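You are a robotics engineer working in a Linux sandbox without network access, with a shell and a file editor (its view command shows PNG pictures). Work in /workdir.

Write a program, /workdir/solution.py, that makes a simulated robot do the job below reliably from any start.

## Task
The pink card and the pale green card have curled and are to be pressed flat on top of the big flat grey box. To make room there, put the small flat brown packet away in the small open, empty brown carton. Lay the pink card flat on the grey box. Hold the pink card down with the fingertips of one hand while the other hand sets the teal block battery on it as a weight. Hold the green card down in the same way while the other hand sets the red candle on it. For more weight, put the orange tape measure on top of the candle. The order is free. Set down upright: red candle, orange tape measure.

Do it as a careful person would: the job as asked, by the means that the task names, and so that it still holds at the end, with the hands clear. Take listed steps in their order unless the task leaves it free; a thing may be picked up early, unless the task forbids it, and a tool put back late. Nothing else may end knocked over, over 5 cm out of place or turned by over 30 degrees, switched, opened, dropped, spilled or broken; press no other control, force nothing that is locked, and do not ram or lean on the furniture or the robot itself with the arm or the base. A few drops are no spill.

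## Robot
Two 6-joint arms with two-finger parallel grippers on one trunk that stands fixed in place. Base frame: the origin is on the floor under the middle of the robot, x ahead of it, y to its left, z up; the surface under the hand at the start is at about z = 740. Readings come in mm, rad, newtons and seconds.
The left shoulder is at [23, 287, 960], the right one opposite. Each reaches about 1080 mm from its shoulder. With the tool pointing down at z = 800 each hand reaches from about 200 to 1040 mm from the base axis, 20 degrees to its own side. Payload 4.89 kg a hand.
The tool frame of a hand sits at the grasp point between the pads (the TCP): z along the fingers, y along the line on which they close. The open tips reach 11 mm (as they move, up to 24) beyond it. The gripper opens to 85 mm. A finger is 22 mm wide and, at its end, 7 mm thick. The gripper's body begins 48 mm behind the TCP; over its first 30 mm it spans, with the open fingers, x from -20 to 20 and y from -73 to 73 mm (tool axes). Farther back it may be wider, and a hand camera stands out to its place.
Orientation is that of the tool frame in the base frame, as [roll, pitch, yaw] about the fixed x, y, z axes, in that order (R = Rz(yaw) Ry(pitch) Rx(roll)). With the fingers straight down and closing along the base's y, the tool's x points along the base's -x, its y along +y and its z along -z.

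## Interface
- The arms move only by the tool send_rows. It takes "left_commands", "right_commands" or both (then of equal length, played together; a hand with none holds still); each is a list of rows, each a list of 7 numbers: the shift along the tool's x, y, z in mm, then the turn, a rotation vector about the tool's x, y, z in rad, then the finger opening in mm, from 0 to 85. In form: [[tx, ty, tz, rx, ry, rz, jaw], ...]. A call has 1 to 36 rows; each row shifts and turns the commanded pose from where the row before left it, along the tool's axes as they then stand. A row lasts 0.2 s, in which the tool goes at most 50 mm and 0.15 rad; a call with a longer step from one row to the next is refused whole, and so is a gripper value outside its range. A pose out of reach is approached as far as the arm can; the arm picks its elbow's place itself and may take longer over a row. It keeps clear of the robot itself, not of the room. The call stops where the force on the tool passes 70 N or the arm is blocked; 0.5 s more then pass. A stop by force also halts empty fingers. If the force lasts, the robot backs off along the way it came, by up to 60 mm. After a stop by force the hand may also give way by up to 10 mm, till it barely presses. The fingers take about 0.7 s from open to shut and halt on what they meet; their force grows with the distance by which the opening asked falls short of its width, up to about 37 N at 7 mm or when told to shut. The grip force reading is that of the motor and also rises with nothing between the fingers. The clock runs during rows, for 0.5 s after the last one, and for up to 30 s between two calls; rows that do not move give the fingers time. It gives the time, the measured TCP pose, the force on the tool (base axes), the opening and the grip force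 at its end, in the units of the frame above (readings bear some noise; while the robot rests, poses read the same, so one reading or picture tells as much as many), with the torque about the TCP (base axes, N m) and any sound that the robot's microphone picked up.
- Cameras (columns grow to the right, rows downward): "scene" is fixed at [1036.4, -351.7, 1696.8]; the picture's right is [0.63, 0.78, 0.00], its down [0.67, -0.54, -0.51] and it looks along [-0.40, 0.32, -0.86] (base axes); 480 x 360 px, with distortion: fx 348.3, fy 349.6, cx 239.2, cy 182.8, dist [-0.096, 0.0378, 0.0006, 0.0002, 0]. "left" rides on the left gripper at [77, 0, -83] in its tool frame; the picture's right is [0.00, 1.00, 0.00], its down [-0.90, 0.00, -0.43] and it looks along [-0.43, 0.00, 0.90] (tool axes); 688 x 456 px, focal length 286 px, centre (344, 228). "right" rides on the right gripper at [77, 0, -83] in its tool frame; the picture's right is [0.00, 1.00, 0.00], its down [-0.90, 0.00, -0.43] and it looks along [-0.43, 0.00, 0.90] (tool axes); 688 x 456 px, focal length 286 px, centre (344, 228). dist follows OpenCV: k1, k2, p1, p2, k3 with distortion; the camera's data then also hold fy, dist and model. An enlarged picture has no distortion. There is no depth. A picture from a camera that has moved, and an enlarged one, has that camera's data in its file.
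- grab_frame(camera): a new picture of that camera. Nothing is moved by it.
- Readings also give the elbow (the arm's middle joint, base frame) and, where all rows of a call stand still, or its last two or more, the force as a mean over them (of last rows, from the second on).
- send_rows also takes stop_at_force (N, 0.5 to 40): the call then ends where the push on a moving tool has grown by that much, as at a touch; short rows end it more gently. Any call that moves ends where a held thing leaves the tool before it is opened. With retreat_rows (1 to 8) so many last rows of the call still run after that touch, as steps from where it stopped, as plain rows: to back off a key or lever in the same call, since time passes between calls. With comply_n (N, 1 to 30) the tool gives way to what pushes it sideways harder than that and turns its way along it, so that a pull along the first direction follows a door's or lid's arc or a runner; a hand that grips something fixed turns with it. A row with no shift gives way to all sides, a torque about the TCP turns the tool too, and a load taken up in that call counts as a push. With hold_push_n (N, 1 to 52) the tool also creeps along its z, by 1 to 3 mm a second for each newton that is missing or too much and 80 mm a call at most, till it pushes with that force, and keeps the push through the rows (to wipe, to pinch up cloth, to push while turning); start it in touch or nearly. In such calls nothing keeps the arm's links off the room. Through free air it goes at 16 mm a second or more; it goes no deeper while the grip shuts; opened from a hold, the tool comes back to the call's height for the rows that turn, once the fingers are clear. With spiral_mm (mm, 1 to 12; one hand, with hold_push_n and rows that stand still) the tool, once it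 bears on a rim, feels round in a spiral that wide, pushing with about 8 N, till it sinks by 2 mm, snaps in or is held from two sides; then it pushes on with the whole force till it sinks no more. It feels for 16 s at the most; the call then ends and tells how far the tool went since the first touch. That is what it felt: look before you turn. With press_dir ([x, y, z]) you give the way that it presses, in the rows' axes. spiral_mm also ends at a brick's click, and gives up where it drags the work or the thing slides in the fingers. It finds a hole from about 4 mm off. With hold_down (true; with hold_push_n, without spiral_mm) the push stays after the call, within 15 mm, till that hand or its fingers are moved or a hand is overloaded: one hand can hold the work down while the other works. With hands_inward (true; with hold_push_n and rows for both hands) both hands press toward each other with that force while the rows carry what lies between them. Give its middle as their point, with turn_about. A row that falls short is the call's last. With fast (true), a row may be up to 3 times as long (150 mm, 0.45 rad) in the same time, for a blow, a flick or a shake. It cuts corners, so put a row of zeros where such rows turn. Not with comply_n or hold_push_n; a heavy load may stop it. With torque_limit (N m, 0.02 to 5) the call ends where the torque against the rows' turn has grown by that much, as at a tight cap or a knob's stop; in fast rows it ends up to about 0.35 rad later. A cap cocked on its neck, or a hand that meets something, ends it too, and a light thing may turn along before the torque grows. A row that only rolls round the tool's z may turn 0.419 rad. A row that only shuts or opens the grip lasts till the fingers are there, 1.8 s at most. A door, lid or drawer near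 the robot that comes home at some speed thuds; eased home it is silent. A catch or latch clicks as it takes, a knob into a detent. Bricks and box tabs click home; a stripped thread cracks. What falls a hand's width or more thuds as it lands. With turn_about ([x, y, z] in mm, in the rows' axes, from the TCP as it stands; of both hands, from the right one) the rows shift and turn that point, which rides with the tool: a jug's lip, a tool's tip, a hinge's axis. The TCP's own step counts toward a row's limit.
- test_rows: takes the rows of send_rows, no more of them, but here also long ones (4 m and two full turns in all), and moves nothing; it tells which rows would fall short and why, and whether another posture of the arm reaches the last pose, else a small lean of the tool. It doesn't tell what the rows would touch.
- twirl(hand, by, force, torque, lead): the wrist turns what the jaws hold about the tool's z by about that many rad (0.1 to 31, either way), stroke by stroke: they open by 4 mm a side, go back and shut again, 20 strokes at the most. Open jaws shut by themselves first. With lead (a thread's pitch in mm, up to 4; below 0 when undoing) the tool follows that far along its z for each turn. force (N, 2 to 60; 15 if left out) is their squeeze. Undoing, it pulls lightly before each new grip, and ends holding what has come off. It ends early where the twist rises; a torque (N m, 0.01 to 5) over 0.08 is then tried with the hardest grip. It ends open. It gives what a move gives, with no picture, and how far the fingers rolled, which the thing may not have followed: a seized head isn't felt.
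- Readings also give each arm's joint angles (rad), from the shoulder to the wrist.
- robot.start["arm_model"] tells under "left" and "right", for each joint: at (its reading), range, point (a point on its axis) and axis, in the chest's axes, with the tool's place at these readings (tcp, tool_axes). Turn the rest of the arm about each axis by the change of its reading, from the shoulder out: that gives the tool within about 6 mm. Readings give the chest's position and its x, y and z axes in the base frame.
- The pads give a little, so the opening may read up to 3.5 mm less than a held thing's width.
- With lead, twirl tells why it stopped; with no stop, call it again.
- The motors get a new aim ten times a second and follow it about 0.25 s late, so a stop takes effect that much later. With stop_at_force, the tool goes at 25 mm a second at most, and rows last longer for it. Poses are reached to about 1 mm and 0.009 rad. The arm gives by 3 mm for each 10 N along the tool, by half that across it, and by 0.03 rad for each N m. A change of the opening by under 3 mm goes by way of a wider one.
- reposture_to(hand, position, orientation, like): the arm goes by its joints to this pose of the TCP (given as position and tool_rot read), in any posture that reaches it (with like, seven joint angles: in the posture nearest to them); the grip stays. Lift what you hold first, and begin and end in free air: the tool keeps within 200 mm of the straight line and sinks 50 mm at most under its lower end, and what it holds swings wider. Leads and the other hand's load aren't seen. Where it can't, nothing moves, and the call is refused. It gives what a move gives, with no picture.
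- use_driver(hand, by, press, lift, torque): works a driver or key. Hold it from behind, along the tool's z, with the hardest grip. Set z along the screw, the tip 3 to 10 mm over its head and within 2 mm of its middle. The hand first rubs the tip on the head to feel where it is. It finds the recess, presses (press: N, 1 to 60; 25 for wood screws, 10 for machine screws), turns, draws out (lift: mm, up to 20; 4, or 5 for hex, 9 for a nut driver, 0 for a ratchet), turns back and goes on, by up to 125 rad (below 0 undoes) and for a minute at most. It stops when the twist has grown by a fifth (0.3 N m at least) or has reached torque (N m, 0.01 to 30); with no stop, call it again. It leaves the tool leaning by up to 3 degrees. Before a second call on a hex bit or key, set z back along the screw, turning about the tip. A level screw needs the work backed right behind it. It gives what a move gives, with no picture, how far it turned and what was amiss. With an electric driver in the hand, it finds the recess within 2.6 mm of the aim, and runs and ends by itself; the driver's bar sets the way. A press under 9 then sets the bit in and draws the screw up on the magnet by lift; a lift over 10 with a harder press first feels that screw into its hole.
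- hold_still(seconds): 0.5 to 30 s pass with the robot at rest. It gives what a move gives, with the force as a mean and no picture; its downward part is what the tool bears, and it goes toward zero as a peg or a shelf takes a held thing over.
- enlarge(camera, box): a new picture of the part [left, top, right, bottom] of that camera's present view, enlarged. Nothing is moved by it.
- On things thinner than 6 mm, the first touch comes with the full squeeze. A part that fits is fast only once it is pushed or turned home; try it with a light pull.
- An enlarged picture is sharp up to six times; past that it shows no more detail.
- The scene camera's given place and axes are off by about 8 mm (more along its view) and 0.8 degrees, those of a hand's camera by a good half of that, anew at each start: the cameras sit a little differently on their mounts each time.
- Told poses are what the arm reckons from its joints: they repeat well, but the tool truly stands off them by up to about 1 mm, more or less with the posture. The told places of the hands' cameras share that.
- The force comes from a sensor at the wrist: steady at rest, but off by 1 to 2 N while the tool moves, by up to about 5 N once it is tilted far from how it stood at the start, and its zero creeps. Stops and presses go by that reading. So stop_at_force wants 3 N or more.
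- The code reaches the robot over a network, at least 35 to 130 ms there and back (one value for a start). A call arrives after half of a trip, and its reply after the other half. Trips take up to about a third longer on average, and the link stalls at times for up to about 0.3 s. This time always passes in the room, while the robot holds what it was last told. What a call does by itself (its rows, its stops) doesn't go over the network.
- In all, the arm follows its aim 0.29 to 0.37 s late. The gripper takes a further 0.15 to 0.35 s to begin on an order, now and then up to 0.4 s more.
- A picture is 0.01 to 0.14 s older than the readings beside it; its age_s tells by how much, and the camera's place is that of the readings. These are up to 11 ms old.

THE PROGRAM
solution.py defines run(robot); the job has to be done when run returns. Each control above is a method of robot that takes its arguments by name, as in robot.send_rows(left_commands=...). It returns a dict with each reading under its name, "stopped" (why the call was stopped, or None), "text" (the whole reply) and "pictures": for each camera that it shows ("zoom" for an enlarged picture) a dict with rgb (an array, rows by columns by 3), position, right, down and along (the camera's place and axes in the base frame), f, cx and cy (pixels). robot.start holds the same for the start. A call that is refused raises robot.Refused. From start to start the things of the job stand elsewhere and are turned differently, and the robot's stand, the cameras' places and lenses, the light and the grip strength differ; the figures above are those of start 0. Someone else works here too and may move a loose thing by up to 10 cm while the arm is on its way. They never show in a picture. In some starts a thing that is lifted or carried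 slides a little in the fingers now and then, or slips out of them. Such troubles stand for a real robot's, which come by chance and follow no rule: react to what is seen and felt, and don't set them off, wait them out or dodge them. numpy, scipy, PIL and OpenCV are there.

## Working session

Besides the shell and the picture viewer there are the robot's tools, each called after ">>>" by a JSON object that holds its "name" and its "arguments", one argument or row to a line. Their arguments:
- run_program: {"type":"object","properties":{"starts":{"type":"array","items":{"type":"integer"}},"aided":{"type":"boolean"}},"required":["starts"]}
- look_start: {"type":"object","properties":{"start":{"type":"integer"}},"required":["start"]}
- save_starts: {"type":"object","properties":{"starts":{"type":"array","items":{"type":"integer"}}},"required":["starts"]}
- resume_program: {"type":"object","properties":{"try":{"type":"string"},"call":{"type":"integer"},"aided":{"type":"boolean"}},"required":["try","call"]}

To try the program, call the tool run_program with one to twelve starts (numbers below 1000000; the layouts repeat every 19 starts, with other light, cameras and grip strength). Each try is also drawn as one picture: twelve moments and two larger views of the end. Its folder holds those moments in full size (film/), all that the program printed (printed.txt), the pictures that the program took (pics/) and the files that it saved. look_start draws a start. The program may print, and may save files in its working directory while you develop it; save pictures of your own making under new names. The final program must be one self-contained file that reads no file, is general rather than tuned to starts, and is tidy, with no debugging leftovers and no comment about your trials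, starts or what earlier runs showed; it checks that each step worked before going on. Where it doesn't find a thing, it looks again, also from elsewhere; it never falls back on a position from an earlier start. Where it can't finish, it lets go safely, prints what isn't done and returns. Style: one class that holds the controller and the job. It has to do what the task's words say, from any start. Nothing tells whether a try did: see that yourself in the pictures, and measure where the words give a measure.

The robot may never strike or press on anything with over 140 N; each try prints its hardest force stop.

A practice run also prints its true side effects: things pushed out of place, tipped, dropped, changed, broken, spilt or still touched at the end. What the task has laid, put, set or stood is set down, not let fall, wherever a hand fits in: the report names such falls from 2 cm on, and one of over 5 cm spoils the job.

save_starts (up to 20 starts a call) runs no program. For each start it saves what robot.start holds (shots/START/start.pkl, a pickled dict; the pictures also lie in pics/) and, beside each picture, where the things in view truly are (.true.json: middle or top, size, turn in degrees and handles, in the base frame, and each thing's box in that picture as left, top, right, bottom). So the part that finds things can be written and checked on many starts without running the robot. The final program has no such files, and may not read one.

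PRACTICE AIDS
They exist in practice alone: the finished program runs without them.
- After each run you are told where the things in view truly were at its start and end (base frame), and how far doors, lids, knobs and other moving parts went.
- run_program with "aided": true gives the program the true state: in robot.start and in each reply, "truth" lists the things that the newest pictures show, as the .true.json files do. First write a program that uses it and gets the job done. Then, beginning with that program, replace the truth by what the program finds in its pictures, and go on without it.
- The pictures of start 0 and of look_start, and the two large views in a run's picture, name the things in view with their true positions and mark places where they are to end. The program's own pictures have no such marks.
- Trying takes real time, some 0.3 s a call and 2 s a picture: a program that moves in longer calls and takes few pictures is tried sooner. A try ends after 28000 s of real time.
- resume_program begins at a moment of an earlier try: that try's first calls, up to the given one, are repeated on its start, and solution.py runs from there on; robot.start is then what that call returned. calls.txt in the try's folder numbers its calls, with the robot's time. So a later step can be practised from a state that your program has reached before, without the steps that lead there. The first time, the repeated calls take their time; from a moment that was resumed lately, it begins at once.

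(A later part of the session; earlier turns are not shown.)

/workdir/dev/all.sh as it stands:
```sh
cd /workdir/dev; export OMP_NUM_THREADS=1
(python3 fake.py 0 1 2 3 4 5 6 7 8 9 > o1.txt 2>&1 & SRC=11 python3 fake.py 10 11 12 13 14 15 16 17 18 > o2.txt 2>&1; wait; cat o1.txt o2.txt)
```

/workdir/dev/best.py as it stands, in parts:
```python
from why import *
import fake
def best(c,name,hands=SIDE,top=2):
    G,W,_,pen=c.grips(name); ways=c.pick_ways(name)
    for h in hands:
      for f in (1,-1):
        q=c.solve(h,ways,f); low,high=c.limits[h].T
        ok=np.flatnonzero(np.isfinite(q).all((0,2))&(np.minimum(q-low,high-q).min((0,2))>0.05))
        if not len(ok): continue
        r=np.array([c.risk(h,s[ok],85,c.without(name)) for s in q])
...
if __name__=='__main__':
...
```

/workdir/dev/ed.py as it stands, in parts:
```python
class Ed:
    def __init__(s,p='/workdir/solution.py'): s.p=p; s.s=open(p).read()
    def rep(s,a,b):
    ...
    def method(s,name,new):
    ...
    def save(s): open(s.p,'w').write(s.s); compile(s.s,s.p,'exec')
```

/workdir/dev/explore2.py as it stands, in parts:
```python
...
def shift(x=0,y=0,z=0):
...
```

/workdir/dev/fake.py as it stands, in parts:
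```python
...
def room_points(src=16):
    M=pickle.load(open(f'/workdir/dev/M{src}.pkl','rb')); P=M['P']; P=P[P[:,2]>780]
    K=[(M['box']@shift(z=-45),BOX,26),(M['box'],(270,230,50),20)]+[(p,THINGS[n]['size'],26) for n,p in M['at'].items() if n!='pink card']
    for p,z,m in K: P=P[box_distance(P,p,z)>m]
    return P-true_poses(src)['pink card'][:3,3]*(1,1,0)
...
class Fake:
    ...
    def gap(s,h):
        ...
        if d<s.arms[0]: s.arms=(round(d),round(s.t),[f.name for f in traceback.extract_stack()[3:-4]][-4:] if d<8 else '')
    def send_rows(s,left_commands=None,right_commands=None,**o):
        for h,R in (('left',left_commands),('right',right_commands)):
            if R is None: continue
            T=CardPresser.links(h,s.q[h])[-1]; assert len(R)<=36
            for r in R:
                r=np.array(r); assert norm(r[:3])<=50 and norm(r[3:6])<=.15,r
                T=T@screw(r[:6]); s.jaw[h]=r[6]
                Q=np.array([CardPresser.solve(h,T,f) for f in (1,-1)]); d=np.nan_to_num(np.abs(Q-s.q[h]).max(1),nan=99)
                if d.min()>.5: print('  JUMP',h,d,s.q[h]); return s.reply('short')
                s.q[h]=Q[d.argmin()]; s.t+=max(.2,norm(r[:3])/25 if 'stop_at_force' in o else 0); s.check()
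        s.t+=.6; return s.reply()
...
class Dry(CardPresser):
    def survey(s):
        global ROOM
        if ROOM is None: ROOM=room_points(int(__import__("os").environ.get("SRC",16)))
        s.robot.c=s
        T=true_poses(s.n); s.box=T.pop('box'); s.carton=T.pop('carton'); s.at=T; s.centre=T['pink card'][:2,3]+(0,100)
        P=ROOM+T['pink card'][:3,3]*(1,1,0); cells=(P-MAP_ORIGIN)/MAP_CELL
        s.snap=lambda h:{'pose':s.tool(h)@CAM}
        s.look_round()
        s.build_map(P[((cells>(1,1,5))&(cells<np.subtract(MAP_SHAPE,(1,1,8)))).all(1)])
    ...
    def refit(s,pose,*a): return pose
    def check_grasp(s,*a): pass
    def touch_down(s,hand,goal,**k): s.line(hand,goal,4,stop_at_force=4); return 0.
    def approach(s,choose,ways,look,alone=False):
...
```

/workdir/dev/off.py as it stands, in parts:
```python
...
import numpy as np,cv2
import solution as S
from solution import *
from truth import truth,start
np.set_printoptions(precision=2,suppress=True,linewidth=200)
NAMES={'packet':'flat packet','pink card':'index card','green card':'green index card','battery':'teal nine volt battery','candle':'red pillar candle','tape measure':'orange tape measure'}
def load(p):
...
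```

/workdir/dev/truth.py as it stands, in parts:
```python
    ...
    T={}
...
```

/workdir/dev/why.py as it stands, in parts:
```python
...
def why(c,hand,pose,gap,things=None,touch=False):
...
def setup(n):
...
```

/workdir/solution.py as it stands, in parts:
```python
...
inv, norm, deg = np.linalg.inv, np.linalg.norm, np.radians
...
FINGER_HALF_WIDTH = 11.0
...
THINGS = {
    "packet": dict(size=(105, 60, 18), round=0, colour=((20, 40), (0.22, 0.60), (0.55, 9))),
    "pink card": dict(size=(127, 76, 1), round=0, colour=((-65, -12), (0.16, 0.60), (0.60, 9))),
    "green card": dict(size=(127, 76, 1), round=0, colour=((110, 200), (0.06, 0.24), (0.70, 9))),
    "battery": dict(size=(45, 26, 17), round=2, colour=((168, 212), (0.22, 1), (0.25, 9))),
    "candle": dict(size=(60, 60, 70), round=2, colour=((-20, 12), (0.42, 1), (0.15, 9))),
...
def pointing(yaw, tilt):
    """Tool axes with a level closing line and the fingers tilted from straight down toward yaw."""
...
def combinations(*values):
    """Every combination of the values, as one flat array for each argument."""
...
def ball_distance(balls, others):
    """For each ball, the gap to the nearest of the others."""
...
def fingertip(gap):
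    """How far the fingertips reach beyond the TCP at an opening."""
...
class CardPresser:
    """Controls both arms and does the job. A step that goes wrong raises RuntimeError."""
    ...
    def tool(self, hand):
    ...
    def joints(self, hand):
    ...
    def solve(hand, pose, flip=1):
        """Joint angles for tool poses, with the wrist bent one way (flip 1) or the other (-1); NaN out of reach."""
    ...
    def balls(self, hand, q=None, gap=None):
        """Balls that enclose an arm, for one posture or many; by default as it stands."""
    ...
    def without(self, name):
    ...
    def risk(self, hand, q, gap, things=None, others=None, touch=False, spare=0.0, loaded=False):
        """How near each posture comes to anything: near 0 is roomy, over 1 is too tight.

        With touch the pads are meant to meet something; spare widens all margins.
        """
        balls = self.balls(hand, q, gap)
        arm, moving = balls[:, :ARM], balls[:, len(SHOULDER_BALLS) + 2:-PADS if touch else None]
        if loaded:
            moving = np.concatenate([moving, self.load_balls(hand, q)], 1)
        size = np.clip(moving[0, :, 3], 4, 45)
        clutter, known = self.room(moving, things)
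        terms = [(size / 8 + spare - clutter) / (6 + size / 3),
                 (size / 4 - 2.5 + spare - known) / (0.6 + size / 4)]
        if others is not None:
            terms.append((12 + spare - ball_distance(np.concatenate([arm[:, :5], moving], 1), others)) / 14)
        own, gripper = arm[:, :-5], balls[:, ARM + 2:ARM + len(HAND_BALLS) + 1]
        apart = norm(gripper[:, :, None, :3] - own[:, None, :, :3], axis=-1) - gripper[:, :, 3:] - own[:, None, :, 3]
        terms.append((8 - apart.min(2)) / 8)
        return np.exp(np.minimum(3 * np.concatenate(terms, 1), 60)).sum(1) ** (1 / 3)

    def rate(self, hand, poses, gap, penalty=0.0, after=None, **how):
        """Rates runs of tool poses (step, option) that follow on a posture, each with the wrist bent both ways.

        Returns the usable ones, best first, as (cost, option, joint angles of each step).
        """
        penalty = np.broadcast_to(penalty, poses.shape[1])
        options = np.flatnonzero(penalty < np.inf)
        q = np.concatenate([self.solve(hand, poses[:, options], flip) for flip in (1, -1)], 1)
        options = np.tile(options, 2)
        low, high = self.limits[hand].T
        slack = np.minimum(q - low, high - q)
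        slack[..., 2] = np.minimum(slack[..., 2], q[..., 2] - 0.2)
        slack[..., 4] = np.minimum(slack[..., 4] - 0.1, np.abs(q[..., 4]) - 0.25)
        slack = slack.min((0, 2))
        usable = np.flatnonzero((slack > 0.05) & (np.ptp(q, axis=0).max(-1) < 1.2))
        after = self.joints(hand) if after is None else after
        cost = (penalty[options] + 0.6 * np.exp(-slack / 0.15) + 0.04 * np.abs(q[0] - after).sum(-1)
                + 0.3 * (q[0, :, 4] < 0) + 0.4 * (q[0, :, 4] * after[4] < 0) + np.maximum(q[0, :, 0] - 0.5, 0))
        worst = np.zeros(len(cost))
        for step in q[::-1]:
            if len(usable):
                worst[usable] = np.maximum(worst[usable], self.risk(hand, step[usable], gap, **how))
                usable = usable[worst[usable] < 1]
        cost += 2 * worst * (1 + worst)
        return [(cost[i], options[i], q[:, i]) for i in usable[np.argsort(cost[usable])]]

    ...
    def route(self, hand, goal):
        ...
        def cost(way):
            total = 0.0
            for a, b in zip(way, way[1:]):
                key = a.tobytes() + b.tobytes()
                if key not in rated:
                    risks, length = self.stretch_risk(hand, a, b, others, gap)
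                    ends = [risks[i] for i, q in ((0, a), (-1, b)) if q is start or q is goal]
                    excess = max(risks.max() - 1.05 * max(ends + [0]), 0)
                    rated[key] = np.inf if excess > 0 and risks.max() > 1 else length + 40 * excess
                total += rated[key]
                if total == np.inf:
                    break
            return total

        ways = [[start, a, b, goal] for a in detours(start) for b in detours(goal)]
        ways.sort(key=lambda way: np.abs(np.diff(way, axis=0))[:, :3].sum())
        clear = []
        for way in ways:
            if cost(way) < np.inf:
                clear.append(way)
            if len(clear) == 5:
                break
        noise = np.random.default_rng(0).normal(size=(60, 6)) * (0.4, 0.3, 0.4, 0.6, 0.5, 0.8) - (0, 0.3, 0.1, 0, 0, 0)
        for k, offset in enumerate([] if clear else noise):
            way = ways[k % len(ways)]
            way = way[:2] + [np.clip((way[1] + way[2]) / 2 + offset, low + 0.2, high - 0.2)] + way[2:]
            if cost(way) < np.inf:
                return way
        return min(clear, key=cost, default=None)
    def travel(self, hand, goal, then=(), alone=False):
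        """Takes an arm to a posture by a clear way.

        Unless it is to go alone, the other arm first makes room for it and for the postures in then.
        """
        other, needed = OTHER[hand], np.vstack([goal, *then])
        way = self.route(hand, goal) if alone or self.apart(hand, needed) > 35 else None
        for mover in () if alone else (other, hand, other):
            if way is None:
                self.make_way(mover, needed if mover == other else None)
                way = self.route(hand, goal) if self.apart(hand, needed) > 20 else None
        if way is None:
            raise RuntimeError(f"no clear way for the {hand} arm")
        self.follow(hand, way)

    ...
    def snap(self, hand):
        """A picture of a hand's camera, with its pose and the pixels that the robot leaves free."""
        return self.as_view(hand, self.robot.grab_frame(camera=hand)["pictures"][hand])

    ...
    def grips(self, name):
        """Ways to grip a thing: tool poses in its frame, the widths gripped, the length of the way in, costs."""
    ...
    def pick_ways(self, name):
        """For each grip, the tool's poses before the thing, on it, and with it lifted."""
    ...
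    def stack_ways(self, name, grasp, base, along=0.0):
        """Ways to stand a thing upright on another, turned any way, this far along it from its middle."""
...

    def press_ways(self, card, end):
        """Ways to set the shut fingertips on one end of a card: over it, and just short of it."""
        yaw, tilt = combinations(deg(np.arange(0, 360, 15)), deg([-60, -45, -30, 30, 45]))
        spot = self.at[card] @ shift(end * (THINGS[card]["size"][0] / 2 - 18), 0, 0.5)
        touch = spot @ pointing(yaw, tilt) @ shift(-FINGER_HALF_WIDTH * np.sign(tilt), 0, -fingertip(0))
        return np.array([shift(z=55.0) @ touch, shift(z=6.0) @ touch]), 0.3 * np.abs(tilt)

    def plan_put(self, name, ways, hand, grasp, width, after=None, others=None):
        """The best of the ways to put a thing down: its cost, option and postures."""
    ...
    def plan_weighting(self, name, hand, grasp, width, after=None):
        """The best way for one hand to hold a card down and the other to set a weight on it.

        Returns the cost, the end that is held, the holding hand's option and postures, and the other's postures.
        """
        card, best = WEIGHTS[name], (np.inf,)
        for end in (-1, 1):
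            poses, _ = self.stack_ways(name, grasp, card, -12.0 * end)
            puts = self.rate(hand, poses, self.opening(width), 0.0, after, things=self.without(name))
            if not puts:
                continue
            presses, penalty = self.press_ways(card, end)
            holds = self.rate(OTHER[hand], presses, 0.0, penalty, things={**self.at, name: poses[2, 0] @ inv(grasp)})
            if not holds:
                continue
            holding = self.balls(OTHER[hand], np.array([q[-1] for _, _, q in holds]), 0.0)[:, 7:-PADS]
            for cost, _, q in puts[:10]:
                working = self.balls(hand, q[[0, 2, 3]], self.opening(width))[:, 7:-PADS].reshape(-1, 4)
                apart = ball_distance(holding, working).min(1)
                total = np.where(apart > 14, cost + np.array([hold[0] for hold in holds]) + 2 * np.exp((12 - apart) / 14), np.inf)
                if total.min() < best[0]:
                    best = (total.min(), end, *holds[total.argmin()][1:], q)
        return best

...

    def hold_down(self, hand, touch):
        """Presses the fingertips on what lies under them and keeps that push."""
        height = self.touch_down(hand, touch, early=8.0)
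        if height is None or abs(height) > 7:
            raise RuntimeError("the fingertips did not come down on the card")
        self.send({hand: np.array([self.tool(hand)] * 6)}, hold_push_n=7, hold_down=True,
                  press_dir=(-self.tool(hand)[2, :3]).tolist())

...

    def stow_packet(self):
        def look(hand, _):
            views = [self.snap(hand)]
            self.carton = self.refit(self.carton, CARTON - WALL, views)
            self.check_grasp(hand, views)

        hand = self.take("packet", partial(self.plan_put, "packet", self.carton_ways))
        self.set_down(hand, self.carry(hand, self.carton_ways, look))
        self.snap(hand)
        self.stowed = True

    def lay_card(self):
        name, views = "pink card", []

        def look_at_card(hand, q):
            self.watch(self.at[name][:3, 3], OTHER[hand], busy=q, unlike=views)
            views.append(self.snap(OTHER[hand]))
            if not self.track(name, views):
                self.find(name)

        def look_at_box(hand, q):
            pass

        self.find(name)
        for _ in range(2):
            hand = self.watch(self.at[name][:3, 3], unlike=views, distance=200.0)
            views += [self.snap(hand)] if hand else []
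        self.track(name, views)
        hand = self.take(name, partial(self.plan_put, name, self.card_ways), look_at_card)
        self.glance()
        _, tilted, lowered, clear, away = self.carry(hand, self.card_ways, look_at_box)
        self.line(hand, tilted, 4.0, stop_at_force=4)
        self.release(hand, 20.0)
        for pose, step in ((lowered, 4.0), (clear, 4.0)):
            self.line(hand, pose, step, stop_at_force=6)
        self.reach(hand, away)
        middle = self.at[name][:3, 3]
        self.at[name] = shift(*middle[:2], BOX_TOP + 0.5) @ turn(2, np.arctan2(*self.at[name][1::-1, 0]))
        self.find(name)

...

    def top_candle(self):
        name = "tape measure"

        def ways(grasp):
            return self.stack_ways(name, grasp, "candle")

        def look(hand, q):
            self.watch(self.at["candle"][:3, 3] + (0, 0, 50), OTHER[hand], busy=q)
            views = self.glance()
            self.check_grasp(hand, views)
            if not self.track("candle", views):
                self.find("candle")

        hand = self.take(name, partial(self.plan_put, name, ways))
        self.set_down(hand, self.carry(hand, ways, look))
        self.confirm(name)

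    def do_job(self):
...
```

```bash
cd /workdir/dev && python3 - <<'E'
from ed import *
e=Ed()
e.rep("terms.append((12 + spare - ball_distance(np.concatenate([arm[:, :5], moving], 1), others)) / 14)",
 "terms.append((10 + spare - ball_distance(np.hstack([arm[:, :5], moving]), others).min(1, keepdims=True)) / 14)")
e.rep("np.where(apart > 14,","np.where(apart > 20,")
e.rep("length + 40 * excess","length + 10 * np.minimum(risks, 2) @ np.minimum(risks, 2)")
e.rep("if len(clear) == 5:","if len(clear) == 12:")
e.save()
E
python3 - <<'E'
from best import *
fake.ROOM=room_points(8); c=setup(8); c.at.pop('packet'); best(c,'candle',top=3)
G,W,_,pen=c.grips('candle'); ways=c.pick_ways('candle')
R=c.rate('left',ways,85,pen,things=c.without('candle')); print(len(R))
for a,i,q in R[:3]:
    for end in (-1,1):
        poses,_=c.stack_ways('candle',G[i],'green card',-12.*end)
        puts=c.rate('left',poses,85,things=c.without('candle'))
        pr,pe=c.press_ways('green card',end)
        print(a,len(puts),len(c.rate('right',pr,0.,pe,things={**c.at,'candle':poses[2,0]@inv(G[i])})))
E
```

```text
8 left 1 t60 y107 cu 1 q[-0.41  1.08  1.21  2.49  2.61 -1.8 ] slack 0.36 risk 0.25 clutter#-5 39 known#-2 34 
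8 left 1 t60 y107 cu 1 q[-0.41  1.09  1.21  2.5   2.61 -1.8 ] slack 0.36 risk 0.28 clutter#-5 39 known#-2 27 
8 left 1 t60 y107    1 q[-0.41  1.08  1.21  2.49  2.61  1.34] slack 0.36 risk 0.29 clutter#-5 39 known#7 13 
8 left -1 t60 y87 cu 1  q[-0.44  1.21  0.69 -0.55 -2.44  0.75] slack 0.53 risk 0.35 clutter#-5 37 known#0 70
8 left -1 t60 y87 cu 1  q[-0.44  1.22  0.69 -0.54 -2.44  0.75] slack 0.53 risk 0.35 clutter#-5 37 known#0 63
8 left -1 t60 y87 cu 1  q[-0.44  1.23  0.69 -0.53 -2.44  0.75] slack 0.53 risk 0.36 clutter#-5 37 known#0 54
42
1.7325629832629001 19 0
1.7325629832629001 19 0
1.9140683006450152 20 0
1.9140683006450152 20 0
1.983659158795835 24 0
1.983659158795835 24 0
```

```bash
cd /workdir/dev && python3 - <<'E'
from best import *
fake.ROOM=room_points(8); c=setup(8); c.at.pop('packet'); h='right'
yaw,tilt,x,y=combinations(deg(np.arange(0,360,7.5)),deg([-75,-67,-60,-52,-45,-38,-30,-22,22,30,38,45]),[-46,46],[-22,0,22])
P=c.at['green card']@shift(x,y,6.5)@pointing(yaw,tilt)@shift(-11*np.sign(tilt),0,-fingertip(0))
for f in (1,-1):
    q=c.solve(h,P,f); low,high=c.limits[h].T
    ok=np.flatnonzero(np.isfinite(q).all(1)&(np.minimum(q-low,high-q).min(1)>0.05))
    r=c.risk(h,q[ok],0.)
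    for j in np.argsort(r)[:6]:
        i=ok[j]; z=P[i][:3,2]
        print(f,x[i],y[i],'t%.0f y%.0f'%(np.degrees(tilt[i]),np.degrees(np.arctan2(z[1],z[0]))),why(c,h,P[i],0).split('|')[f<0], c.balls(h,q[i])[[10,15,19,20]][:,:3].round().tolist() if j==r.argmin() else '')
E
```

```text
1 46 -22 t-45 y-11 q[ 0.8   1.37  0.36  2.22  2.21 -2.31] slack 0.33 risk 0.81 clutter#-12 13 known#-7 21  [[243.0, -17.0, 1047.0], [461.0, 2.0, 1020.0], [629.0, 147.0, 986.0], [599.0, 176.0, 986.0]]
1 46 -22 t45 y-11 q[0.8  1.37 0.36 2.22 2.21 0.83] slack 0.33 risk 0.81 clutter#-12 13 known#-7 21  
1 46 -22 t-45 y-4 q[ 0.78  1.29  0.55  2.41  2.13 -2.46] slack 0.51 risk 0.95 clutter#-12 12 known#-7 24  
1 46 -22 t45 y-4 q[0.78 1.29 0.55 2.41 2.13 0.68] slack 0.51 risk 0.95 clutter#-12 12 known#-7 24  
1 46 -22 t-38 y-11 q[ 0.77  1.4   0.22  2.03  2.11 -2.28] slack 0.18 risk 1.22 clutter#-12 3 known#-8 33  
1 46 -22 t38 y-11 q[0.77 1.4  0.22 2.03 2.11 0.86] slack 0.18 risk 1.22 clutter#-12 3 known#-8 33  
-1 46 -22 t-75 y11  q[ 0.79  1.39  0.24 -0.25 -2.14  0.17] slack 0.20 risk 1.14 clutter#-12 9 known#3 11 [[248.0, -17.0, 1035.0], [468.0, 1.0, 1025.0], [639.0, 146.0, 1012.0], [609.0, 176.0, 1012.0]]
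-1 46 -22 t-75 y18  q[ 0.75  1.24  0.54 -0.07 -1.98  0.12] slack 0.51 risk 2.04 clutter#-11 -2 known#0 3 
-1 46 -22 t-67 y18  q[ 0.74  1.4   0.14 -0.46 -1.96  0.17] slack 0.11 risk 2.12 clutter#-12 -7 known#0 11 
-1 46 0 t-75 y18  q[ 0.74  1.33  0.36 -0.16 -1.97  0.11] slack 0.32 risk 2.28 clutter#-11 -7 known#0 11 
-1 -46 -22 t-75 y41  q[ 0.73  1.36  0.3  -0.17 -1.58  0.  ] slack 0.26 risk 2.66 clutter#-12 -10 known#0 11 
-1 46 0 t-67 y26  q[ 0.69  1.4   0.15 -0.43 -1.79  0.09] slack 0.12 risk 5.21 clutter#-11 -26 known#0 8 
```

```bash
cd /workdir/dev && python3 - <<'E'
from ed import *
e=Ed()
e.method('press_ways','''
    def press_ways(self, card, end):
        """Ways to set the shut fingertips on one end of a card: over it, and just short of it."""
        yaw, tilt, across = combinations(deg(np.arange(0, 360, 10)), deg([-60, -50, -40, -30, 30, 40]), [-24, 0, 24])
        spot = self.at[card] @ shift(end * (THINGS[card]["size"][0] / 2 - 16), across, 0.5)
        touch = spot @ pointing(yaw, tilt) @ shift(-FINGER_HALF_WIDTH * np.sign(tilt), 0, -fingertip(0))
        return np.array([shift(z=50.0) @ touch, shift(z=6.0) @ touch]), 0.3 * np.abs(tilt) + np.abs(across) / 60
''')
e.rep("np.array([q[-1] for _, _, q in holds]), 0.0)","np.array([q[-1] for _, _, q in holds[:250]]), 0.0)")
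e.rep("for hold in holds])","for hold in holds[:250]])")
e.save()
E
SRC=8 python3 fake.py 8; bash all.sh | cut -c1-330
```

```text
there is no clear way to move the candle
there is no clear way to move the candle
8 cpu 5 rt 142 (26, 'tin', 'left', 48, 78) (32, 138, '') L(t30 y101 cu) L(t23 y180) L(t89 y70 cu) L(t66 y126) L(t45 y-90 cu) R(t30 y24) L(t45 y-126 cu)
0 cpu 10 rt 234 (34, 'tin', 'right', 51, 79) (26, 155, '') R(t30 y-3 cu) R(t36 y-143) R(t84 y10 F) REPOSTURE R(t66 y7 F) L(t8 y-145 cu) REPOSTURE R(t40 y-24) L(t8 y-154 cu) R(t23 y56 cu) L(t40 y-33) R(t23 y162 cu) R(t15 y72 cu) R(t15 y87 cu)
1 cpu 9 rt 206 (13, 'sewing', 'left', 43, 197) (34, 134, '') L(t40 y3 cu) L(t27 y-120) R(t90 y80) R(t66 y-97) L(t8 y-86) R(t60 y112 cu) L(t8 y-13) L(t0 y0) R(t40 y33) L(t0 y0) R(t7 y-120 cu) R(t7 y-72 cu)
2 cpu 6 rt 220 (29, 'tin', 'left', 54, 78) (32, 144, '') R(t30 y90 cu) R(t33 y-136) L(t86 y-45 F) REPOSTURE L(t66 y0 F) L(t8 y-90) REPOSTURE R(t30 y78) L(t8 y-132) R(t7 y72) L(t30 y-110) R(t8 y80) R(t8 y-24) R(t8 y-15)
3 cpu 6 rt 206 (25, 'sewing', 'left', 40, 135) (31, 141, '') L(t30 y83 cu) L(t33 y-136) L(t87 y-50 F) REPOSTURE L(t66 y-12 F) L(t0 y0) REPOSTURE R(t40 y91) L(t0 y0) L(t45 y99 cu) R(t30 y53) L(t45 y-112 cu) R(t0 y0) R(t0 y0)
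4 cpu 6 rt 202 (25, 'tin', 'right', 51, 80) (31, 172, '') L(t40 y-2 cu) L(t27 y-120) R(t89 y75) R(t66 y148) L(t0 y0) R(t40 y102) L(t0 y0) R(t30 y74) L(t30 y-142) R(t30 y23) R(t0 y0) R(t0 y0)
5 cpu 9 rt 230 (27, 'sewing', 'left', 57, 119) (26, 199, '') R(t30 y-3 cu) R(t33 y-136) R(t84 y20 F) REPOSTURE R(t66 y17 F) L(t15 y11) REPOSTURE R(t60 y95 cu) L(t15 y-35) R(t30 y121 cu) L(t40 y-63) R(t30 y142 cu) R(t0 y0) R(t0 y0)
6 cpu 9 rt 212 (21, 'sewing', 'left', 31, 140) (29, 147, '') R(t30 y-4 cu) R(t33 y-136) R(t85 y30 F) REPOSTURE R(t66 y41 F) L(t15 y-76) REPOSTURE R(t30 y49) L(t15 y-156) L(t0 y0) R(t40 y126) L(t0 y0) R(t0 y0) R(t0 y0)
7 cpu 12 rt 224 (17, 'sewing', 'left', 54, 213) (28, 189, '') R(t30 y80 cu) R(t33 y-136) L(t85 y-30 F) REPOSTURE L(t66 y-40 F) L(t15 y-90) REPOSTURE R(t50 y112 cu) L(t15 y-23) R(t7 y67) L(t40 y-160) R(t8 y50) R(t0 y0) R(t0 y0)
there is no clear way to move the candle
there is no clear way to move the candle
8 cpu 5 rt 137 (26, 'tin', 'left', 48, 78) (34, 133, '') L(t30 y101 cu) L(t23 y180) L(t89 y70 cu) L(t66 y126) L(t22 y-90) R(t40 y4 cu) L(t23 y-126)
9 cpu 7 rt 197 (25, 'tin', 'right', 51, 81) (33, 132, '') R(t30 y89 cu) R(t36 y-143) R(t90 y80) R(t66 y124) L(t7 y-90) R(t30 y33) L(t7 y-137) R(t8 y142) L(t30 y-111) R(t8 y79) R(t0 y0) R(t0 y0)
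10 cpu 9 rt 218 (13, 'sewing', 'left', 45, 124) (26, 144, '') L(t30 y-77 cu) L(t33 y-136) L(t85 y-35 F) REPOSTURE L(t66 y-22 F) L(t15 y-90) REPOSTURE R(t30 y76) L(t15 y-149) L(t38 y41 cu) R(t30 y53) L(t37 y-107 cu) R(t8 y-111 cu) R(t7 y-17 cu)
11 cpu 6 rt 229 (-3, 'sewing', 'left', 18, 166, [684.0, 360.0, 1051.0], 10, ['weight_card', 'take', 'line']) (27, 193, '') R(t30 y86 cu) R(t33 y-136) L(t86 y-40 F) REPOSTURE L(t66 y1 F) L(t7 y-90) REPOSTURE R(t30 y44) L(t8 y-136) L(t38 y108 cu) R(t60 y6 cu) L(t37 y-79 cu) R(t38 y159) R(t38 y-4)
12 cpu 7 rt 211 (19, 'sewing', 'right', 35, 147) (33, 133, '') R(t30 y6 cu) R(t33 y-136) L(t86 y-40 F) REPOSTURE L(t66 y-19 F) L(t7 y-90) REPOSTURE R(t30 y14) L(t7 y-156) R(t38 y50) L(t40 y-124) R(t38 y21) R(t0 y0) R(t0 y0)
13 cpu 7 rt 232 (-1, 'sewing', 'left', 31, 137, [750.0, 380.0, 1063.0], 22, ['approach', 'approach', 'travel', 'follow']) (21, 192, '') R(t30 y96 cu) R(t33 y-136) L(t85 y-35 F) REPOSTURE L(t66 y-29 F) L(t0 y0) REPOSTURE R(t40 y19) L(t0 y0) L(t38 y102 cu) R(t40 y66) L(t38 y-49 cu) R(t30 y-74 cu) R(t30 y36 cu)
14 cpu 10 rt 223 (16, 'sewing', 'right', 35, 157) (32, 136, '') R(t30 y-81 cu) R(t23 y180) R(t89 y70) R(t66 y-101) L(t15 y-90) R(t50 y117 cu) L(t15 y-8) R(t30 y71) L(t30 y-131) R(t30 y79) R(t8 y-105 cu) R(t8 y-66 cu)
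15 cpu 6 rt 209 (30, 'tin', 'left', 54, 77) (32, 133, '') R(t30 y-10 cu) R(t33 y-136) L(t86 y-40 F) REPOSTURE L(t66 y-20 F) L(t7 y-90) REPOSTURE R(t30 y23) L(t8 y-157) R(t30 y61) L(t30 y-170) R(t30 y-10) R(t15 y11) R(t15 y35)
16 cpu 8 rt 227 (17, 'tower', 'right', 19, 53) (35, 150, '') R(t30 y87 cu) R(t18 y-180) R(t90 y80) R(t58 y77) L(t7 y-90) R(t40 y25) L(t8 y175) R(t15 y66) L(t30 y-133) R(t15 y72) R(t30 y-174 cu) R(t30 y102 cu)
17 cpu 8 rt 211 (30, 'tin', 'left', 54, 75) (31, 152, '') R(t30 y-87 cu) R(t33 y-136) L(t86 y-40 F) REPOSTURE L(t66 y-37 F) L(t15 y-90) REPOSTURE R(t50 y126 cu) L(t15 y-9) R(t30 y125 cu) L(t40 y-57) R(t30 y108 cu) R(t0 y0) R(t0 y0)
18 cpu 6 rt 202 (30, 'tin', 'left', 54, 77) (32, 133, '') R(t30 y-1 cu) R(t33 y-136) L(t86 y-40 F) REPOSTURE L(t66 y-26 F) L(t8 y-84) REPOSTURE R(t30 y17) L(t8 y-163) R(t8 y33) L(t40 y-141) R(t8 y9) R(t0 y0) R(t0 y0)
```

```bash
cd /workdir/dev && python3 - <<'E'
from best import *
for src in (8,16,13):
  fake.ROOM=room_points(src); c=setup(8); c.at.pop('packet'); h='right'
  for end in (-1,1):
    pr,pe=c.press_ways('green card',end)
    q=c.solve(h,pr,1); ok=np.flatnonzero(np.isfinite(q).all((0,2)))
    r=np.array([c.risk(h,s[ok],0.) for s in q])
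    for j in np.argsort(r.max(0))[:2]:
        print(src,end,r[:,j],q[:,ok[j],2],why(c,h,pr[r[:,j].argmax(),ok[j]],0).split('|')[0])
E
```

```text
8 -1 [0.92 1.2 ] [0.12 0.2 ] q[ 0.79  1.44  0.2   2.29  1.84 -2.81] slack 0.17 risk 1.20 clutter#-12 8 known#-8 10 
8 -1 [0.92 1.2 ] [0.12 0.2 ] q[0.79 1.44 0.2  2.29 1.84 0.33] slack 0.17 risk 1.20 clutter#-12 8 known#-8 10 
8 1 [1.03 1.07] [0.34 0.39] q[ 0.78  1.33  0.39  2.18  2.11 -2.34] slack 0.36 risk 1.07 clutter#-12 7 known#-8 39 
8 1 [1.03 1.07] [0.34 0.39] q[0.78 1.33 0.39 2.18 2.11 0.8 ] slack 0.36 risk 1.07 clutter#-12 7 known#-8 39 
16 -1 [1.06 1.16] [0.12 0.2 ] q[ 0.79  1.44  0.2   2.29  1.84 -2.81] slack 0.17 risk 1.16 clutter#-12 6 known#-8 14 
16 -1 [1.06 1.16] [0.12 0.2 ] q[0.79 1.44 0.2  2.29 1.84 0.33] slack 0.17 risk 1.16 clutter#-12 6 known#-8 14 
16 1 [0.66 1.21] [0.49 0.5 ] q[ 0.81  1.33  0.5   2.43  2.25 -2.39] slack 0.47 risk 1.21 clutter#-12 17 known#-7 8 
16 1 [1.24 1.28] [0.34 0.39] q[ 0.78  1.33  0.39  2.18  2.11 -2.34] slack 0.36 risk 1.28 clutter#-11 4 known#-8 44 
13 -1 [2.54 2.58] [0.12 0.2 ] q[ 0.79  1.44  0.2   2.29  1.84 -2.81] slack 0.17 risk 2.58 clutter#-12 -14 known#-8 15 
13 -1 [2.54 2.58] [0.12 0.2 ] q[0.79 1.44 0.2  2.29 1.84 0.33] slack 0.17 risk 2.58 clutter#-12 -14 known#-8 15 
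13 1 [1.5 1.8] [0.49 0.5 ] q[ 0.81  1.33  0.5   2.43  2.25 -2.39] slack 0.47 risk 1.80 clutter#-12 -4 known#-7 8 
13 1 [1.94 2.27] [0.69 0.69] q[ 0.78  1.25  0.69  2.65  2.13 -2.59] slack 0.47 risk 2.27 clutter#-12 -9 known#-7 10 
```

```bash
cd /workdir/dev && cp ../solution.py core.py && sed -i "s#/workdir/solution.py#/workdir/dev/core.py#" ed.py && sed -i 's/^import solution as S/import core as S/; s/^from solution import/from core import/' off.py && python3 - <<'E'
from ed import *
e=Ed()
e.rep("(size / 4 - 2.5 + spare - known) / (0.6 + size / 4)]","(np.minimum(0.75 * size - 4.5, 10) + spare - known) / (0.6 + size / 4)]")
e.rep("usable = usable[worst[usable] < 1]","usable = usable[worst[usable] < 1.5]")
e.rep("near 0 is roomy, over 1 is too tight","near 0 is roomy, 1 is tight")
e.save()
E
cat > tail.py <<'E'


# ---- development logging
import time as _time, pickle as _pickle, traceback as _tb
np.set_printoptions(precision=2, suppress=True, linewidth=200)
_NAMES = {'packet': 'flat packet', 'pink card': 'index card', 'green card': 'green index card', 'battery': 'teal nine volt battery', 'candle': 'red pillar candle', 'tape measure': 'orange tape measure'}
_LOG = open('log.txt', 'w')
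_STATE = dict(depth=0, calls=0, truth={})


def _fmt(a):
    if isinstance(a, np.ndarray) and a.shape == (4, 4):
        return '<%s y%.0f z%s>' % (a[:3, 3].round(1).tolist(), np.degrees(np.arctan2(a[1, 0], a[0, 0])), a[:3, 2].round(2).tolist())
    if isinstance(a, np.ndarray): return str(a) if a.size <= 6 else 'A'
    if isinstance(a, (float, np.floating)): return '%.2f' % a
    if isinstance(a, (list, tuple)): return '[' + ','.join(_fmt(x) for x in a[:8]) + ']' if not (a and isinstance(a[0], dict)) else '%dv' % len(a)
    if isinstance(a, dict) or callable(a): return '.'
    return str(a)


def _log(c, *a):
    print('%6.1f #%-3d %s%s' % (c.reading['time'], _STATE['calls'], ' ' * _STATE['depth'], ' '.join(map(str, a))), file=_LOG, flush=True)


def _wrap(name, after=None, quiet=False):
    inner = getattr(CardPresser, name)

    def outer(c, *a, **k):
        if not quiet: _log(c, name, *[_fmt(x) for x in a])
        _STATE['depth'] += 1
        try: r = inner(c, *a, **k)
        except Exception as ex:
            if not getattr(ex, 'told', 0): _log(c, '!!', name, repr(ex), '' if isinstance(ex, RuntimeError) else _tb.format_exc()); ex.told = 1
            raise
        finally: _STATE['depth'] -= 1
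        if after: _log(c, '=' + name, after(c, a, r))
        return r
    setattr(CardPresser, name, outer)


def _true(n):
    t = _STATE['truth'].get(_NAMES.get(n))
    return ' TRUE %s y%s t%s' % (t.get('centre'), t.get('yaw'), t.get('tilt')) if t else ''


def _hand(c, h): return '%s %s gap %.1f F%s' % (h, _fmt(c.tool(h)), c.gap(h), c.reading[h + '_force'])


def _dump(c, a, r):
    _pickle.dump({k: v for k, v in c.__dict__.items() if k not in ('robot', 'reading', 'clutter')} | dict(heights=(c.clutter == 0).sum(2).astype(np.uint8)), open('state%d.pkl' % _STATE['calls'], 'wb'))
    return ' '.join(n + _fmt(p) for n, p in c.at.items()) + ' box' + _fmt(c.box) + ' carton' + _fmt(c.carton)


for _n in ('stow_packet', 'lay_card', 'weight_card', 'top_candle', 'take', 'carry', 'find', 'make_way', 'look_round', 'park', 'slide', 'inspect'):
    if hasattr(CardPresser, _n): _wrap(_n)
_wrap('survey', _dump)
_wrap('travel', lambda c, a, r: _hand(c, a[0]) + ' q%s' % c.joints(a[0]), True)
_wrap('watch', lambda c, a, r: r, True)
_wrap('track', lambda c, a, r: '%s %s %s' % (a[0], r, _fmt(c.at.get(a[0]))) + _true(a[0]) + ' ' + _STATE.get('scores', ''), True)
_wrap('check_grasp', lambda c, a, r: _fmt(c.tool(a[0]) @ inv(c.held[a[0]][1])) + _true(c.held[a[0]][0]) + ' ' + _STATE.get('scores', ''), True)
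_wrap('refit', lambda c, a, r: _fmt(r), True)
_wrap('set_jaw', lambda c, a, r: '%s ' % _fmt(a[1]) + _hand(c, a[0]), True)
_wrap('touch_down', lambda c, a, r: _fmt(r) + ' ' + _hand(c, a[0]), True)
_wrap('hold_down', lambda c, a, r: _hand(c, a[0]), True)
_fit = CardPresser.fit


def _fit2(c, *a, **k):
    r = _fit(c, *a, **k); _STATE['scores'] = _fmt(r[1]); return r


CardPresser.fit = _fit2


class _Spy:
    def __init__(s, robot): s.r = robot; s.start = robot.start; s.Refused = robot.Refused

    def __getattr__(s, name):
        def call(**k):
            _STATE['calls'] += 1
            r = getattr(s.r, name)(**k)
            t = r.get('truth') or []
            for x in (t['things'] if isinstance(t, dict) else t): _STATE['truth'][x['name']] = x
            if r.get('stopped') or 'sound' in r.get('text', '').lower() or 'thud' in r.get('text', ''): _log(s.c, '  stop:', r.get('stopped'), '|', [l for l in r['text'].split('\n') if 'sound' in l.lower() or 'thud' in l])
            if name != 'grab_frame': print(_STATE['calls'], name, {a: b for a, b in k.items() if 'commands' not in a}, r['text'].replace('\n', ' '), file=_TEXT, flush=True)
            return r
        return call


_TEXT = open('texts.txt', 'w')


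def run(robot):
    spy = _Spy(robot); spy.c = c = CardPresser(spy)
    try: c.do_job()
    except Exception: print(_tb.format_exc())
    _log(c, 'end cpu', _time.process_time())
E
cat > build.sh <<'E'
cd /workdir/dev; if [ "$1" = final ]; then cp core.py ../solution.py; else cat core.py tail.py > ../solution.py; fi
E
bash build.sh; SRC=8 python3 fake.py 8 | cut -c1-300
```

```text
there is no clear way to move the candle
there is no clear way to move the candle
8 cpu 5 rt 142 (26, 'tin', 'left', 48, 78) (32, 138, '') L(t30 y101 cu) L(t23 y180) L(t89 y70 cu) L(t66 y126) L(t45 y-90 cu) R(t30 y24) L(t45 y-126 cu)
```

>>> {"name": "run_program", "arguments": {
  "starts": [1,0,9],
  "aided": true
}}

```text
start 1: the program ran to its end; ended at 24 s after 33 calls; force stops 0; side effects: none; picture: runs/005_start1/film.png
truly, at the start (base frame, mm): flat packet middle [624.0, -90.0, 839.0], turned 3.0 degrees; small brown carton inside top [510.0, -410.0, 744.0], turned 0.0 degrees; index card middle [385.0, -150.0, 852.0], turned 0.0 degrees; box of napkin rings middle [621.0, -30.0, 785.0], turned 93.0 degrees; teal nine volt battery middle [373.0, 322.0, 748.0], turned -176.0 degrees; green index card middle [688.0, 35.0, 830.0], turned 3.0 degrees; red pillar candle middle [402.0, 18.0, 775.0], turned -39.0 degrees; orange tape measure middle [645.0, -326.0, 774.0], turned 150.0 degrees; small brown carton left flap middle [446.0, -410.0, 885.0], turned to 100.1 degrees (shut 0.0, open 150.0); sewing machine hand wheel middle [565.0, 341.0, 980.0], turned to -0.0 degrees (shut 0.0, open 360.0); sewing machine winder spindle middle [540.0, 404.0, 1046.0], turned to -0.0 degrees (shut 0.0, open 360.0); sewing machine bobbin winder middle [540.0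, 412.0, 1043.0], slid to 0.0 (shut 0.0, open 12.0); small brown carton middle [510.0, -410.0, 790.0], turned 0.0 degrees; sewing machine stitch dial middle [487.0, 423.0, 980.0], turned to 0.0 degrees (shut 0.0, open 144.0); recipe tin lid middle [395.0, -150.0, 843.0], turned to -0.0 degrees (shut 0.0, open 100.0); sewing machine reverse button middle [497.0, 381.0, 875.0], slid to -0.0 (shut 0.0, open 3.0)
truly, at the end (base frame, mm): flat packet middle [624.0, -90.0, 839.0], turned 3.0 degrees; small brown carton inside top [510.0, -410.0, 744.0], turned 0.0 degrees; index card middle [385.0, -150.0, 852.0], turned 0.0 degrees; box of napkin rings middle [621.0, -30.0, 785.0], turned 93.0 degrees; teal nine volt battery middle [373.0, 322.0, 748.0], turned -176.0 degrees; green index card middle [688.0, 35.0, 830.0], turned 3.0 degrees; red pillar candle middle [402.0, 18.0, 775.0], turned -39.0 degrees; orange tape measure middle [645.0, -326.0, 774.0], turned 150.0 degrees; sewing machine bobbin winder middle [540.0, 412.0, 1043.0], slid to 0.0 (shut 0.0, open 12.0); sewing machine hand wheel middle [565.0, 341.0, 980.0], turned to -0.0 degrees (shut 0.0, open 360.0)
truly, parts that move: small brown carton left flap turns from 0 (shut) to 150 (open) degrees: 100.1 at the start, 100.1 to 100.1 on the way, 100.1 at the end; sewing machine hand wheel turns from 0 (shut) to 360 (open) degrees: -0 at the start, -0 to -0 on the way, -0 at the end; sewing machine winder spindle turns from 0 (shut) to 360 (open) degrees: -0 at the start, -0 to -0 on the way, -0 at the end; sewing machine bobbin winder slides from 0 (shut) to 12 (open) mm: 0 at the start, 0 to 0 on the way, 0 at the end; sewing machine stitch dial turns from 0 (shut) to 144 (open) degrees: 0 at the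 start, 0 to 0 on the way, 0 at the end; recipe tin lid turns from 0 (shut) to 100 (open) degrees: -0 at the start, -0 to -0 on the way, -0 at the end; sewing machine reverse button slides from 0 (shut) to 3 (open) mm: -0 at the start, -0 to -0 on the way, -0 at the end; small white box front flap turns from 0 (shut) to 150 (open) degrees: 92 at the start, 92 to 92 on the way, 92 at the end
there is no clear way to move the packet
there is no clear way to move the packet

start 0: the program ran to its end; ended at 187 s after 114 calls; force stops 0; side effects: fresh nine is still touched; picture: runs/005_start0/film.png
truly, at the start (base frame, mm): flat packet middle [777.0, 34.0, 839.0], turned 177.0 degrees; small brown carton inside top [610.0, -410.0, 744.0], turned 0.0 degrees; index card middle [485.0, -150.0, 852.0], turned 0.0 degrees; box of napkin rings middle [774.0, -26.0, 785.0], turned -93.0 degrees; teal nine volt battery middle [450.0, 314.0, 748.0], turned 35.0 degrees; green index card middle [701.0, -84.0, 830.0], turned 177.0 degrees; red pillar candle middle [806.0, 231.0, 775.0], turned -124.0 degrees; orange tape measure middle [869.0, -239.0, 774.0], turned 72.0 degrees; small brown carton left flap middle [546.0, -410.0, 885.0], turned to 100.1 degrees (shut 0.0, open 150.0); sewing machine hand wheel middle [665.0, 341.0, 980.0], turned to -0.0 degrees (shut 0.0, open 360.0); small brown carton middle [610.0, -410.0, 790.0], turned 0.0 degrees; sewing machine winder spindle middle [640.0, 404.0, 1046.0], turned to -0.0 degrees (shut 0.0, open 360.0); sewing machine bobbin winder middle [640.0, 412.0, 1043.0], slid to 0.0 (shut 0.0, open 12.0); small white box front flap middle [400.0, 159.0, 864.0], turned to 92.0 degrees (shut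 0.0, open 150.0); sewing machine stitch dial middle [587.0, 423.0, 980.0], turned to 0.0 degrees (shut 0.0, open 144.0); recipe tin lid middle [495.0, -150.0, 843.0], turned to -0.0 degrees (shut 0.0, open 100.0)
truly, at the end (base frame, mm): flat packet middle [610.0, -461.0, 775.0], turned 180.0 degrees; small brown carton inside top [610.0, -410.0, 744.0], turned 0.0 degrees; index card middle [770.0, 41.0, 831.0], turned 4.0 degrees; box of napkin rings middle [774.0, -26.0, 785.0], turned -93.0 degrees; teal nine volt battery middle [477.0, 467.0, 1241.0], turned 65.0 degrees; green index card middle [701.0, -84.0, 830.0], turned 177.0 degrees; red pillar candle middle [806.0, 231.0, 775.0], turned -124.0 degrees; orange tape measure middle [869.0, -239.0, 774.0], turned 72.0 degrees; sewing machine winder spindle middle [640.0, 404.0, 1046.0], turned to -0.0 degrees (shut 0.0, open 360.0); sewing machine bobbin winder middle [640.0, 412.0, 1043.0], slid to 0.0 (shut 0.0, open 12.0); sewing machine hand wheel middle [665.0, 341.0, 980.0], turned to -0.0 degrees (shut 0.0, open 360.0); recipe tin lid middle [495.0, -150.0, 843.0], turned to -0.0 degrees (shut 0.0, open 100.0); recipe tin middle [500.0, -150.0, 790.0], turned -90.0 degrees; sewing machine power switch middle [622.0, 345.0, 825.0], slid to 0.0 (shut 0.0, open 14.0); small white box middle [445.0, 165.0, 782.0], turned -82.0 degrees; monitor middle [1020.0, -295.0, 930.0], turned -87.0 degrees
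truly, parts that move: small brown carton left flap turns from 0 (shut) to 150 (open) degrees: 100.1 at the start, 100.1 to 100.1 on the way, 100.1 at the end; sewing machine hand wheel turns from 0 (shut) to 360 (open) degrees: -0 at the start, -0 to -0 on the way, -0 at the end; sewing machine winder spindle turns from 0 (shut) to 360 (open) degrees: -0 at the start, -0 to -0 on the way, -0 at the end; sewing machine bobbin winder slides from 0 (shut) to 12 (open) mm: 0 at the start, 0 to 0 on the way, 0 at the end; small white box front flap turns from 0 (shut) to 150 (open) degrees: 92 at the start, 92 to 92 on the way, 92 at the end; sewing machine stitch dial turns from 0 (shut) to 144 (open) degrees: 0 at the start, 0 to 0 on the way, 0 at the end; recipe tin lid turns from 0 (shut) to 100 (open) degrees: -0 at the start, -0 to -0 on the way, -0 at the end; sewing machine reverse button slides from 0 (shut) to 3 (open) mm: -0 at the start, -0 to -0 on the way, -0 at the end
the packet was not gripped (the fingers closed on something else)
solution.py:568: RuntimeWarning: invalid value encountered in sqrt
  errors.append((self.outside(edge, pixels) + 0.5) * np.sqrt(300 * depth.mean()) / view["lens"][0, 0])
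the left hand has no clear way to do its part
the right hand has no clear way to do its part

start 9: the program ran to its end; ended at 251 s after 148 calls; force stops 0; side effects: none; picture: runs/005_start9/film.png
truly, at the start (base frame, mm): flat packet middle [693.0, 25.0, 839.0], turned -91.0 degrees; small brown carton inside top [610.0, -410.0, 744.0], turned 0.0 degrees; index card middle [485.0, -150.0, 852.0], turned 0.0 degrees; box of napkin rings middle [753.0, 25.0, 785.0], turned -1.0 degrees; teal nine volt battery middle [470.0, 310.0, 748.0], turned -90.0 degrees; green index card middle [814.0, -46.0, 830.0], turned -91.0 degrees; red pillar candle middle [530.0, 45.0, 775.0], turned 2.0 degrees; orange tape measure middle [822.0, -297.0, 774.0], turned 72.0 degrees; sewing machine hand wheel middle [665.0, 341.0, 980.0], turned to -0.0 degrees (shut 0.0, open 360.0); sewing machine winder spindle middle [640.0, 404.0, 1046.0], turned to -0.0 degrees (shut 0.0, open 360.0); sewing machine bobbin winder middle [640.0, 412.0, 1043.0], slid to 0.0 (shut 0.0, open 12.0); small brown carton left flap middle [546.0, -410.0, 885.0], turned to 100.1 degrees (shut 0.0, open 150.0); small white box front flap middle [400.0, 159.0, 864.0], turned to 92.0 degrees (shut 0.0, open 150.0); sewing machine stitch dial middle [587.0, 423.0, 980.0], turned to 0.0 degrees (shut 0.0, open 144.0); recipe tin lid middle [495.0, -150.0, 843.0], turned to -0.0 degrees (shut 0.0, open 100.0); sewing machine reverse button middle [597.0, 381.0, 875.0], slid to -0.0 (shut 0.0, open 3.0)
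truly, at the end (base frame, mm): flat packet middle [603.0, -385.0, 787.0], turned -180.0 degrees; index card middle [716.0, 56.0, 831.0], turned 38.0 degrees; box of napkin rings middle [753.0, 25.0, 785.0], turned -1.0 degrees; teal nine volt battery middle [724.0, 63.0, 841.0], turned -142.0 degrees; green index card middle [815.0, -46.0, 830.0], turned -90.0 degrees; red pillar candle middle [814.0, -36.0, 866.0], turned 136.0 degrees; orange tape measure middle [815.0, -36.0, 935.0], turned 89.0 degrees; sewing machine hand wheel middle [665.0, 341.0, 980.0], turned to -0.0 degrees (shut 0.0, open 360.0); sewing machine winder spindle middle [640.0, 404.0, 1046.0], turned to -0.0 degrees (shut 0.0, open 360.0); sewing machine bobbin winder middle [640.0, 412.0, 1043.0], slid to 0.0 (shut 0.0, open 12.0); sewing machine power switch middle [622.0, 345.0, 825.0], slid to 0.0 (shut 0.0, open 14.0); monitor middle [1020.0, -295.0, 930.0], turned -87.0 degrees; small white box front flap middle [400.0, 159.0, 864.0], turned to 92.0 degrees (shut 0.0, open 150.0); recipe tin lid middle [495.0, -150.0, 843.0], turned to -0.0 degrees (shut 0.0, open 100.0); small white box middle [445.0, 165.0, 782.0], turned -82.0 degrees; recipe tin middle [500.0, -150.0, 790.0], turned -90.0 degrees
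truly, parts that move: sewing machine hand wheel turns from 0 (shut) to 360 (open) degrees: -0 at the start, -0 to -0 on the way, -0 at the end; sewing machine winder spindle turns from 0 (shut) to 360 (open) degrees: -0 at the start, -0 to -0 on the way, -0 at the end; sewing machine bobbin winder slides from 0 (shut) to 12 (open) mm: 0 at the start, 0 to 0 on the way, 0 at the end; small brown carton left flap turns from 0 (shut) to 150 (open) degrees: 100.1 at the start, 100.1 to 100.1 on the way, 100.1 at the end; small white box front flap turns from 0 (shut) to 150 (open) degrees: 92 at the start, 92 to 92 on the way, 92 at the end; sewing machine stitch dial turns from 0 (shut) to 144 (open) degrees: 0 at the start, 0 to 0 on the way, 0 at the end; recipe tin lid turns from 0 (shut) to 100 (open) degrees: -0 at the start, -0 to -0 on the way, -0 at the end; sewing machine reverse button slides from 0 (shut) to 3 (open) mm: -0 at the start, -0 to -0 on the way, -0 at the end
```

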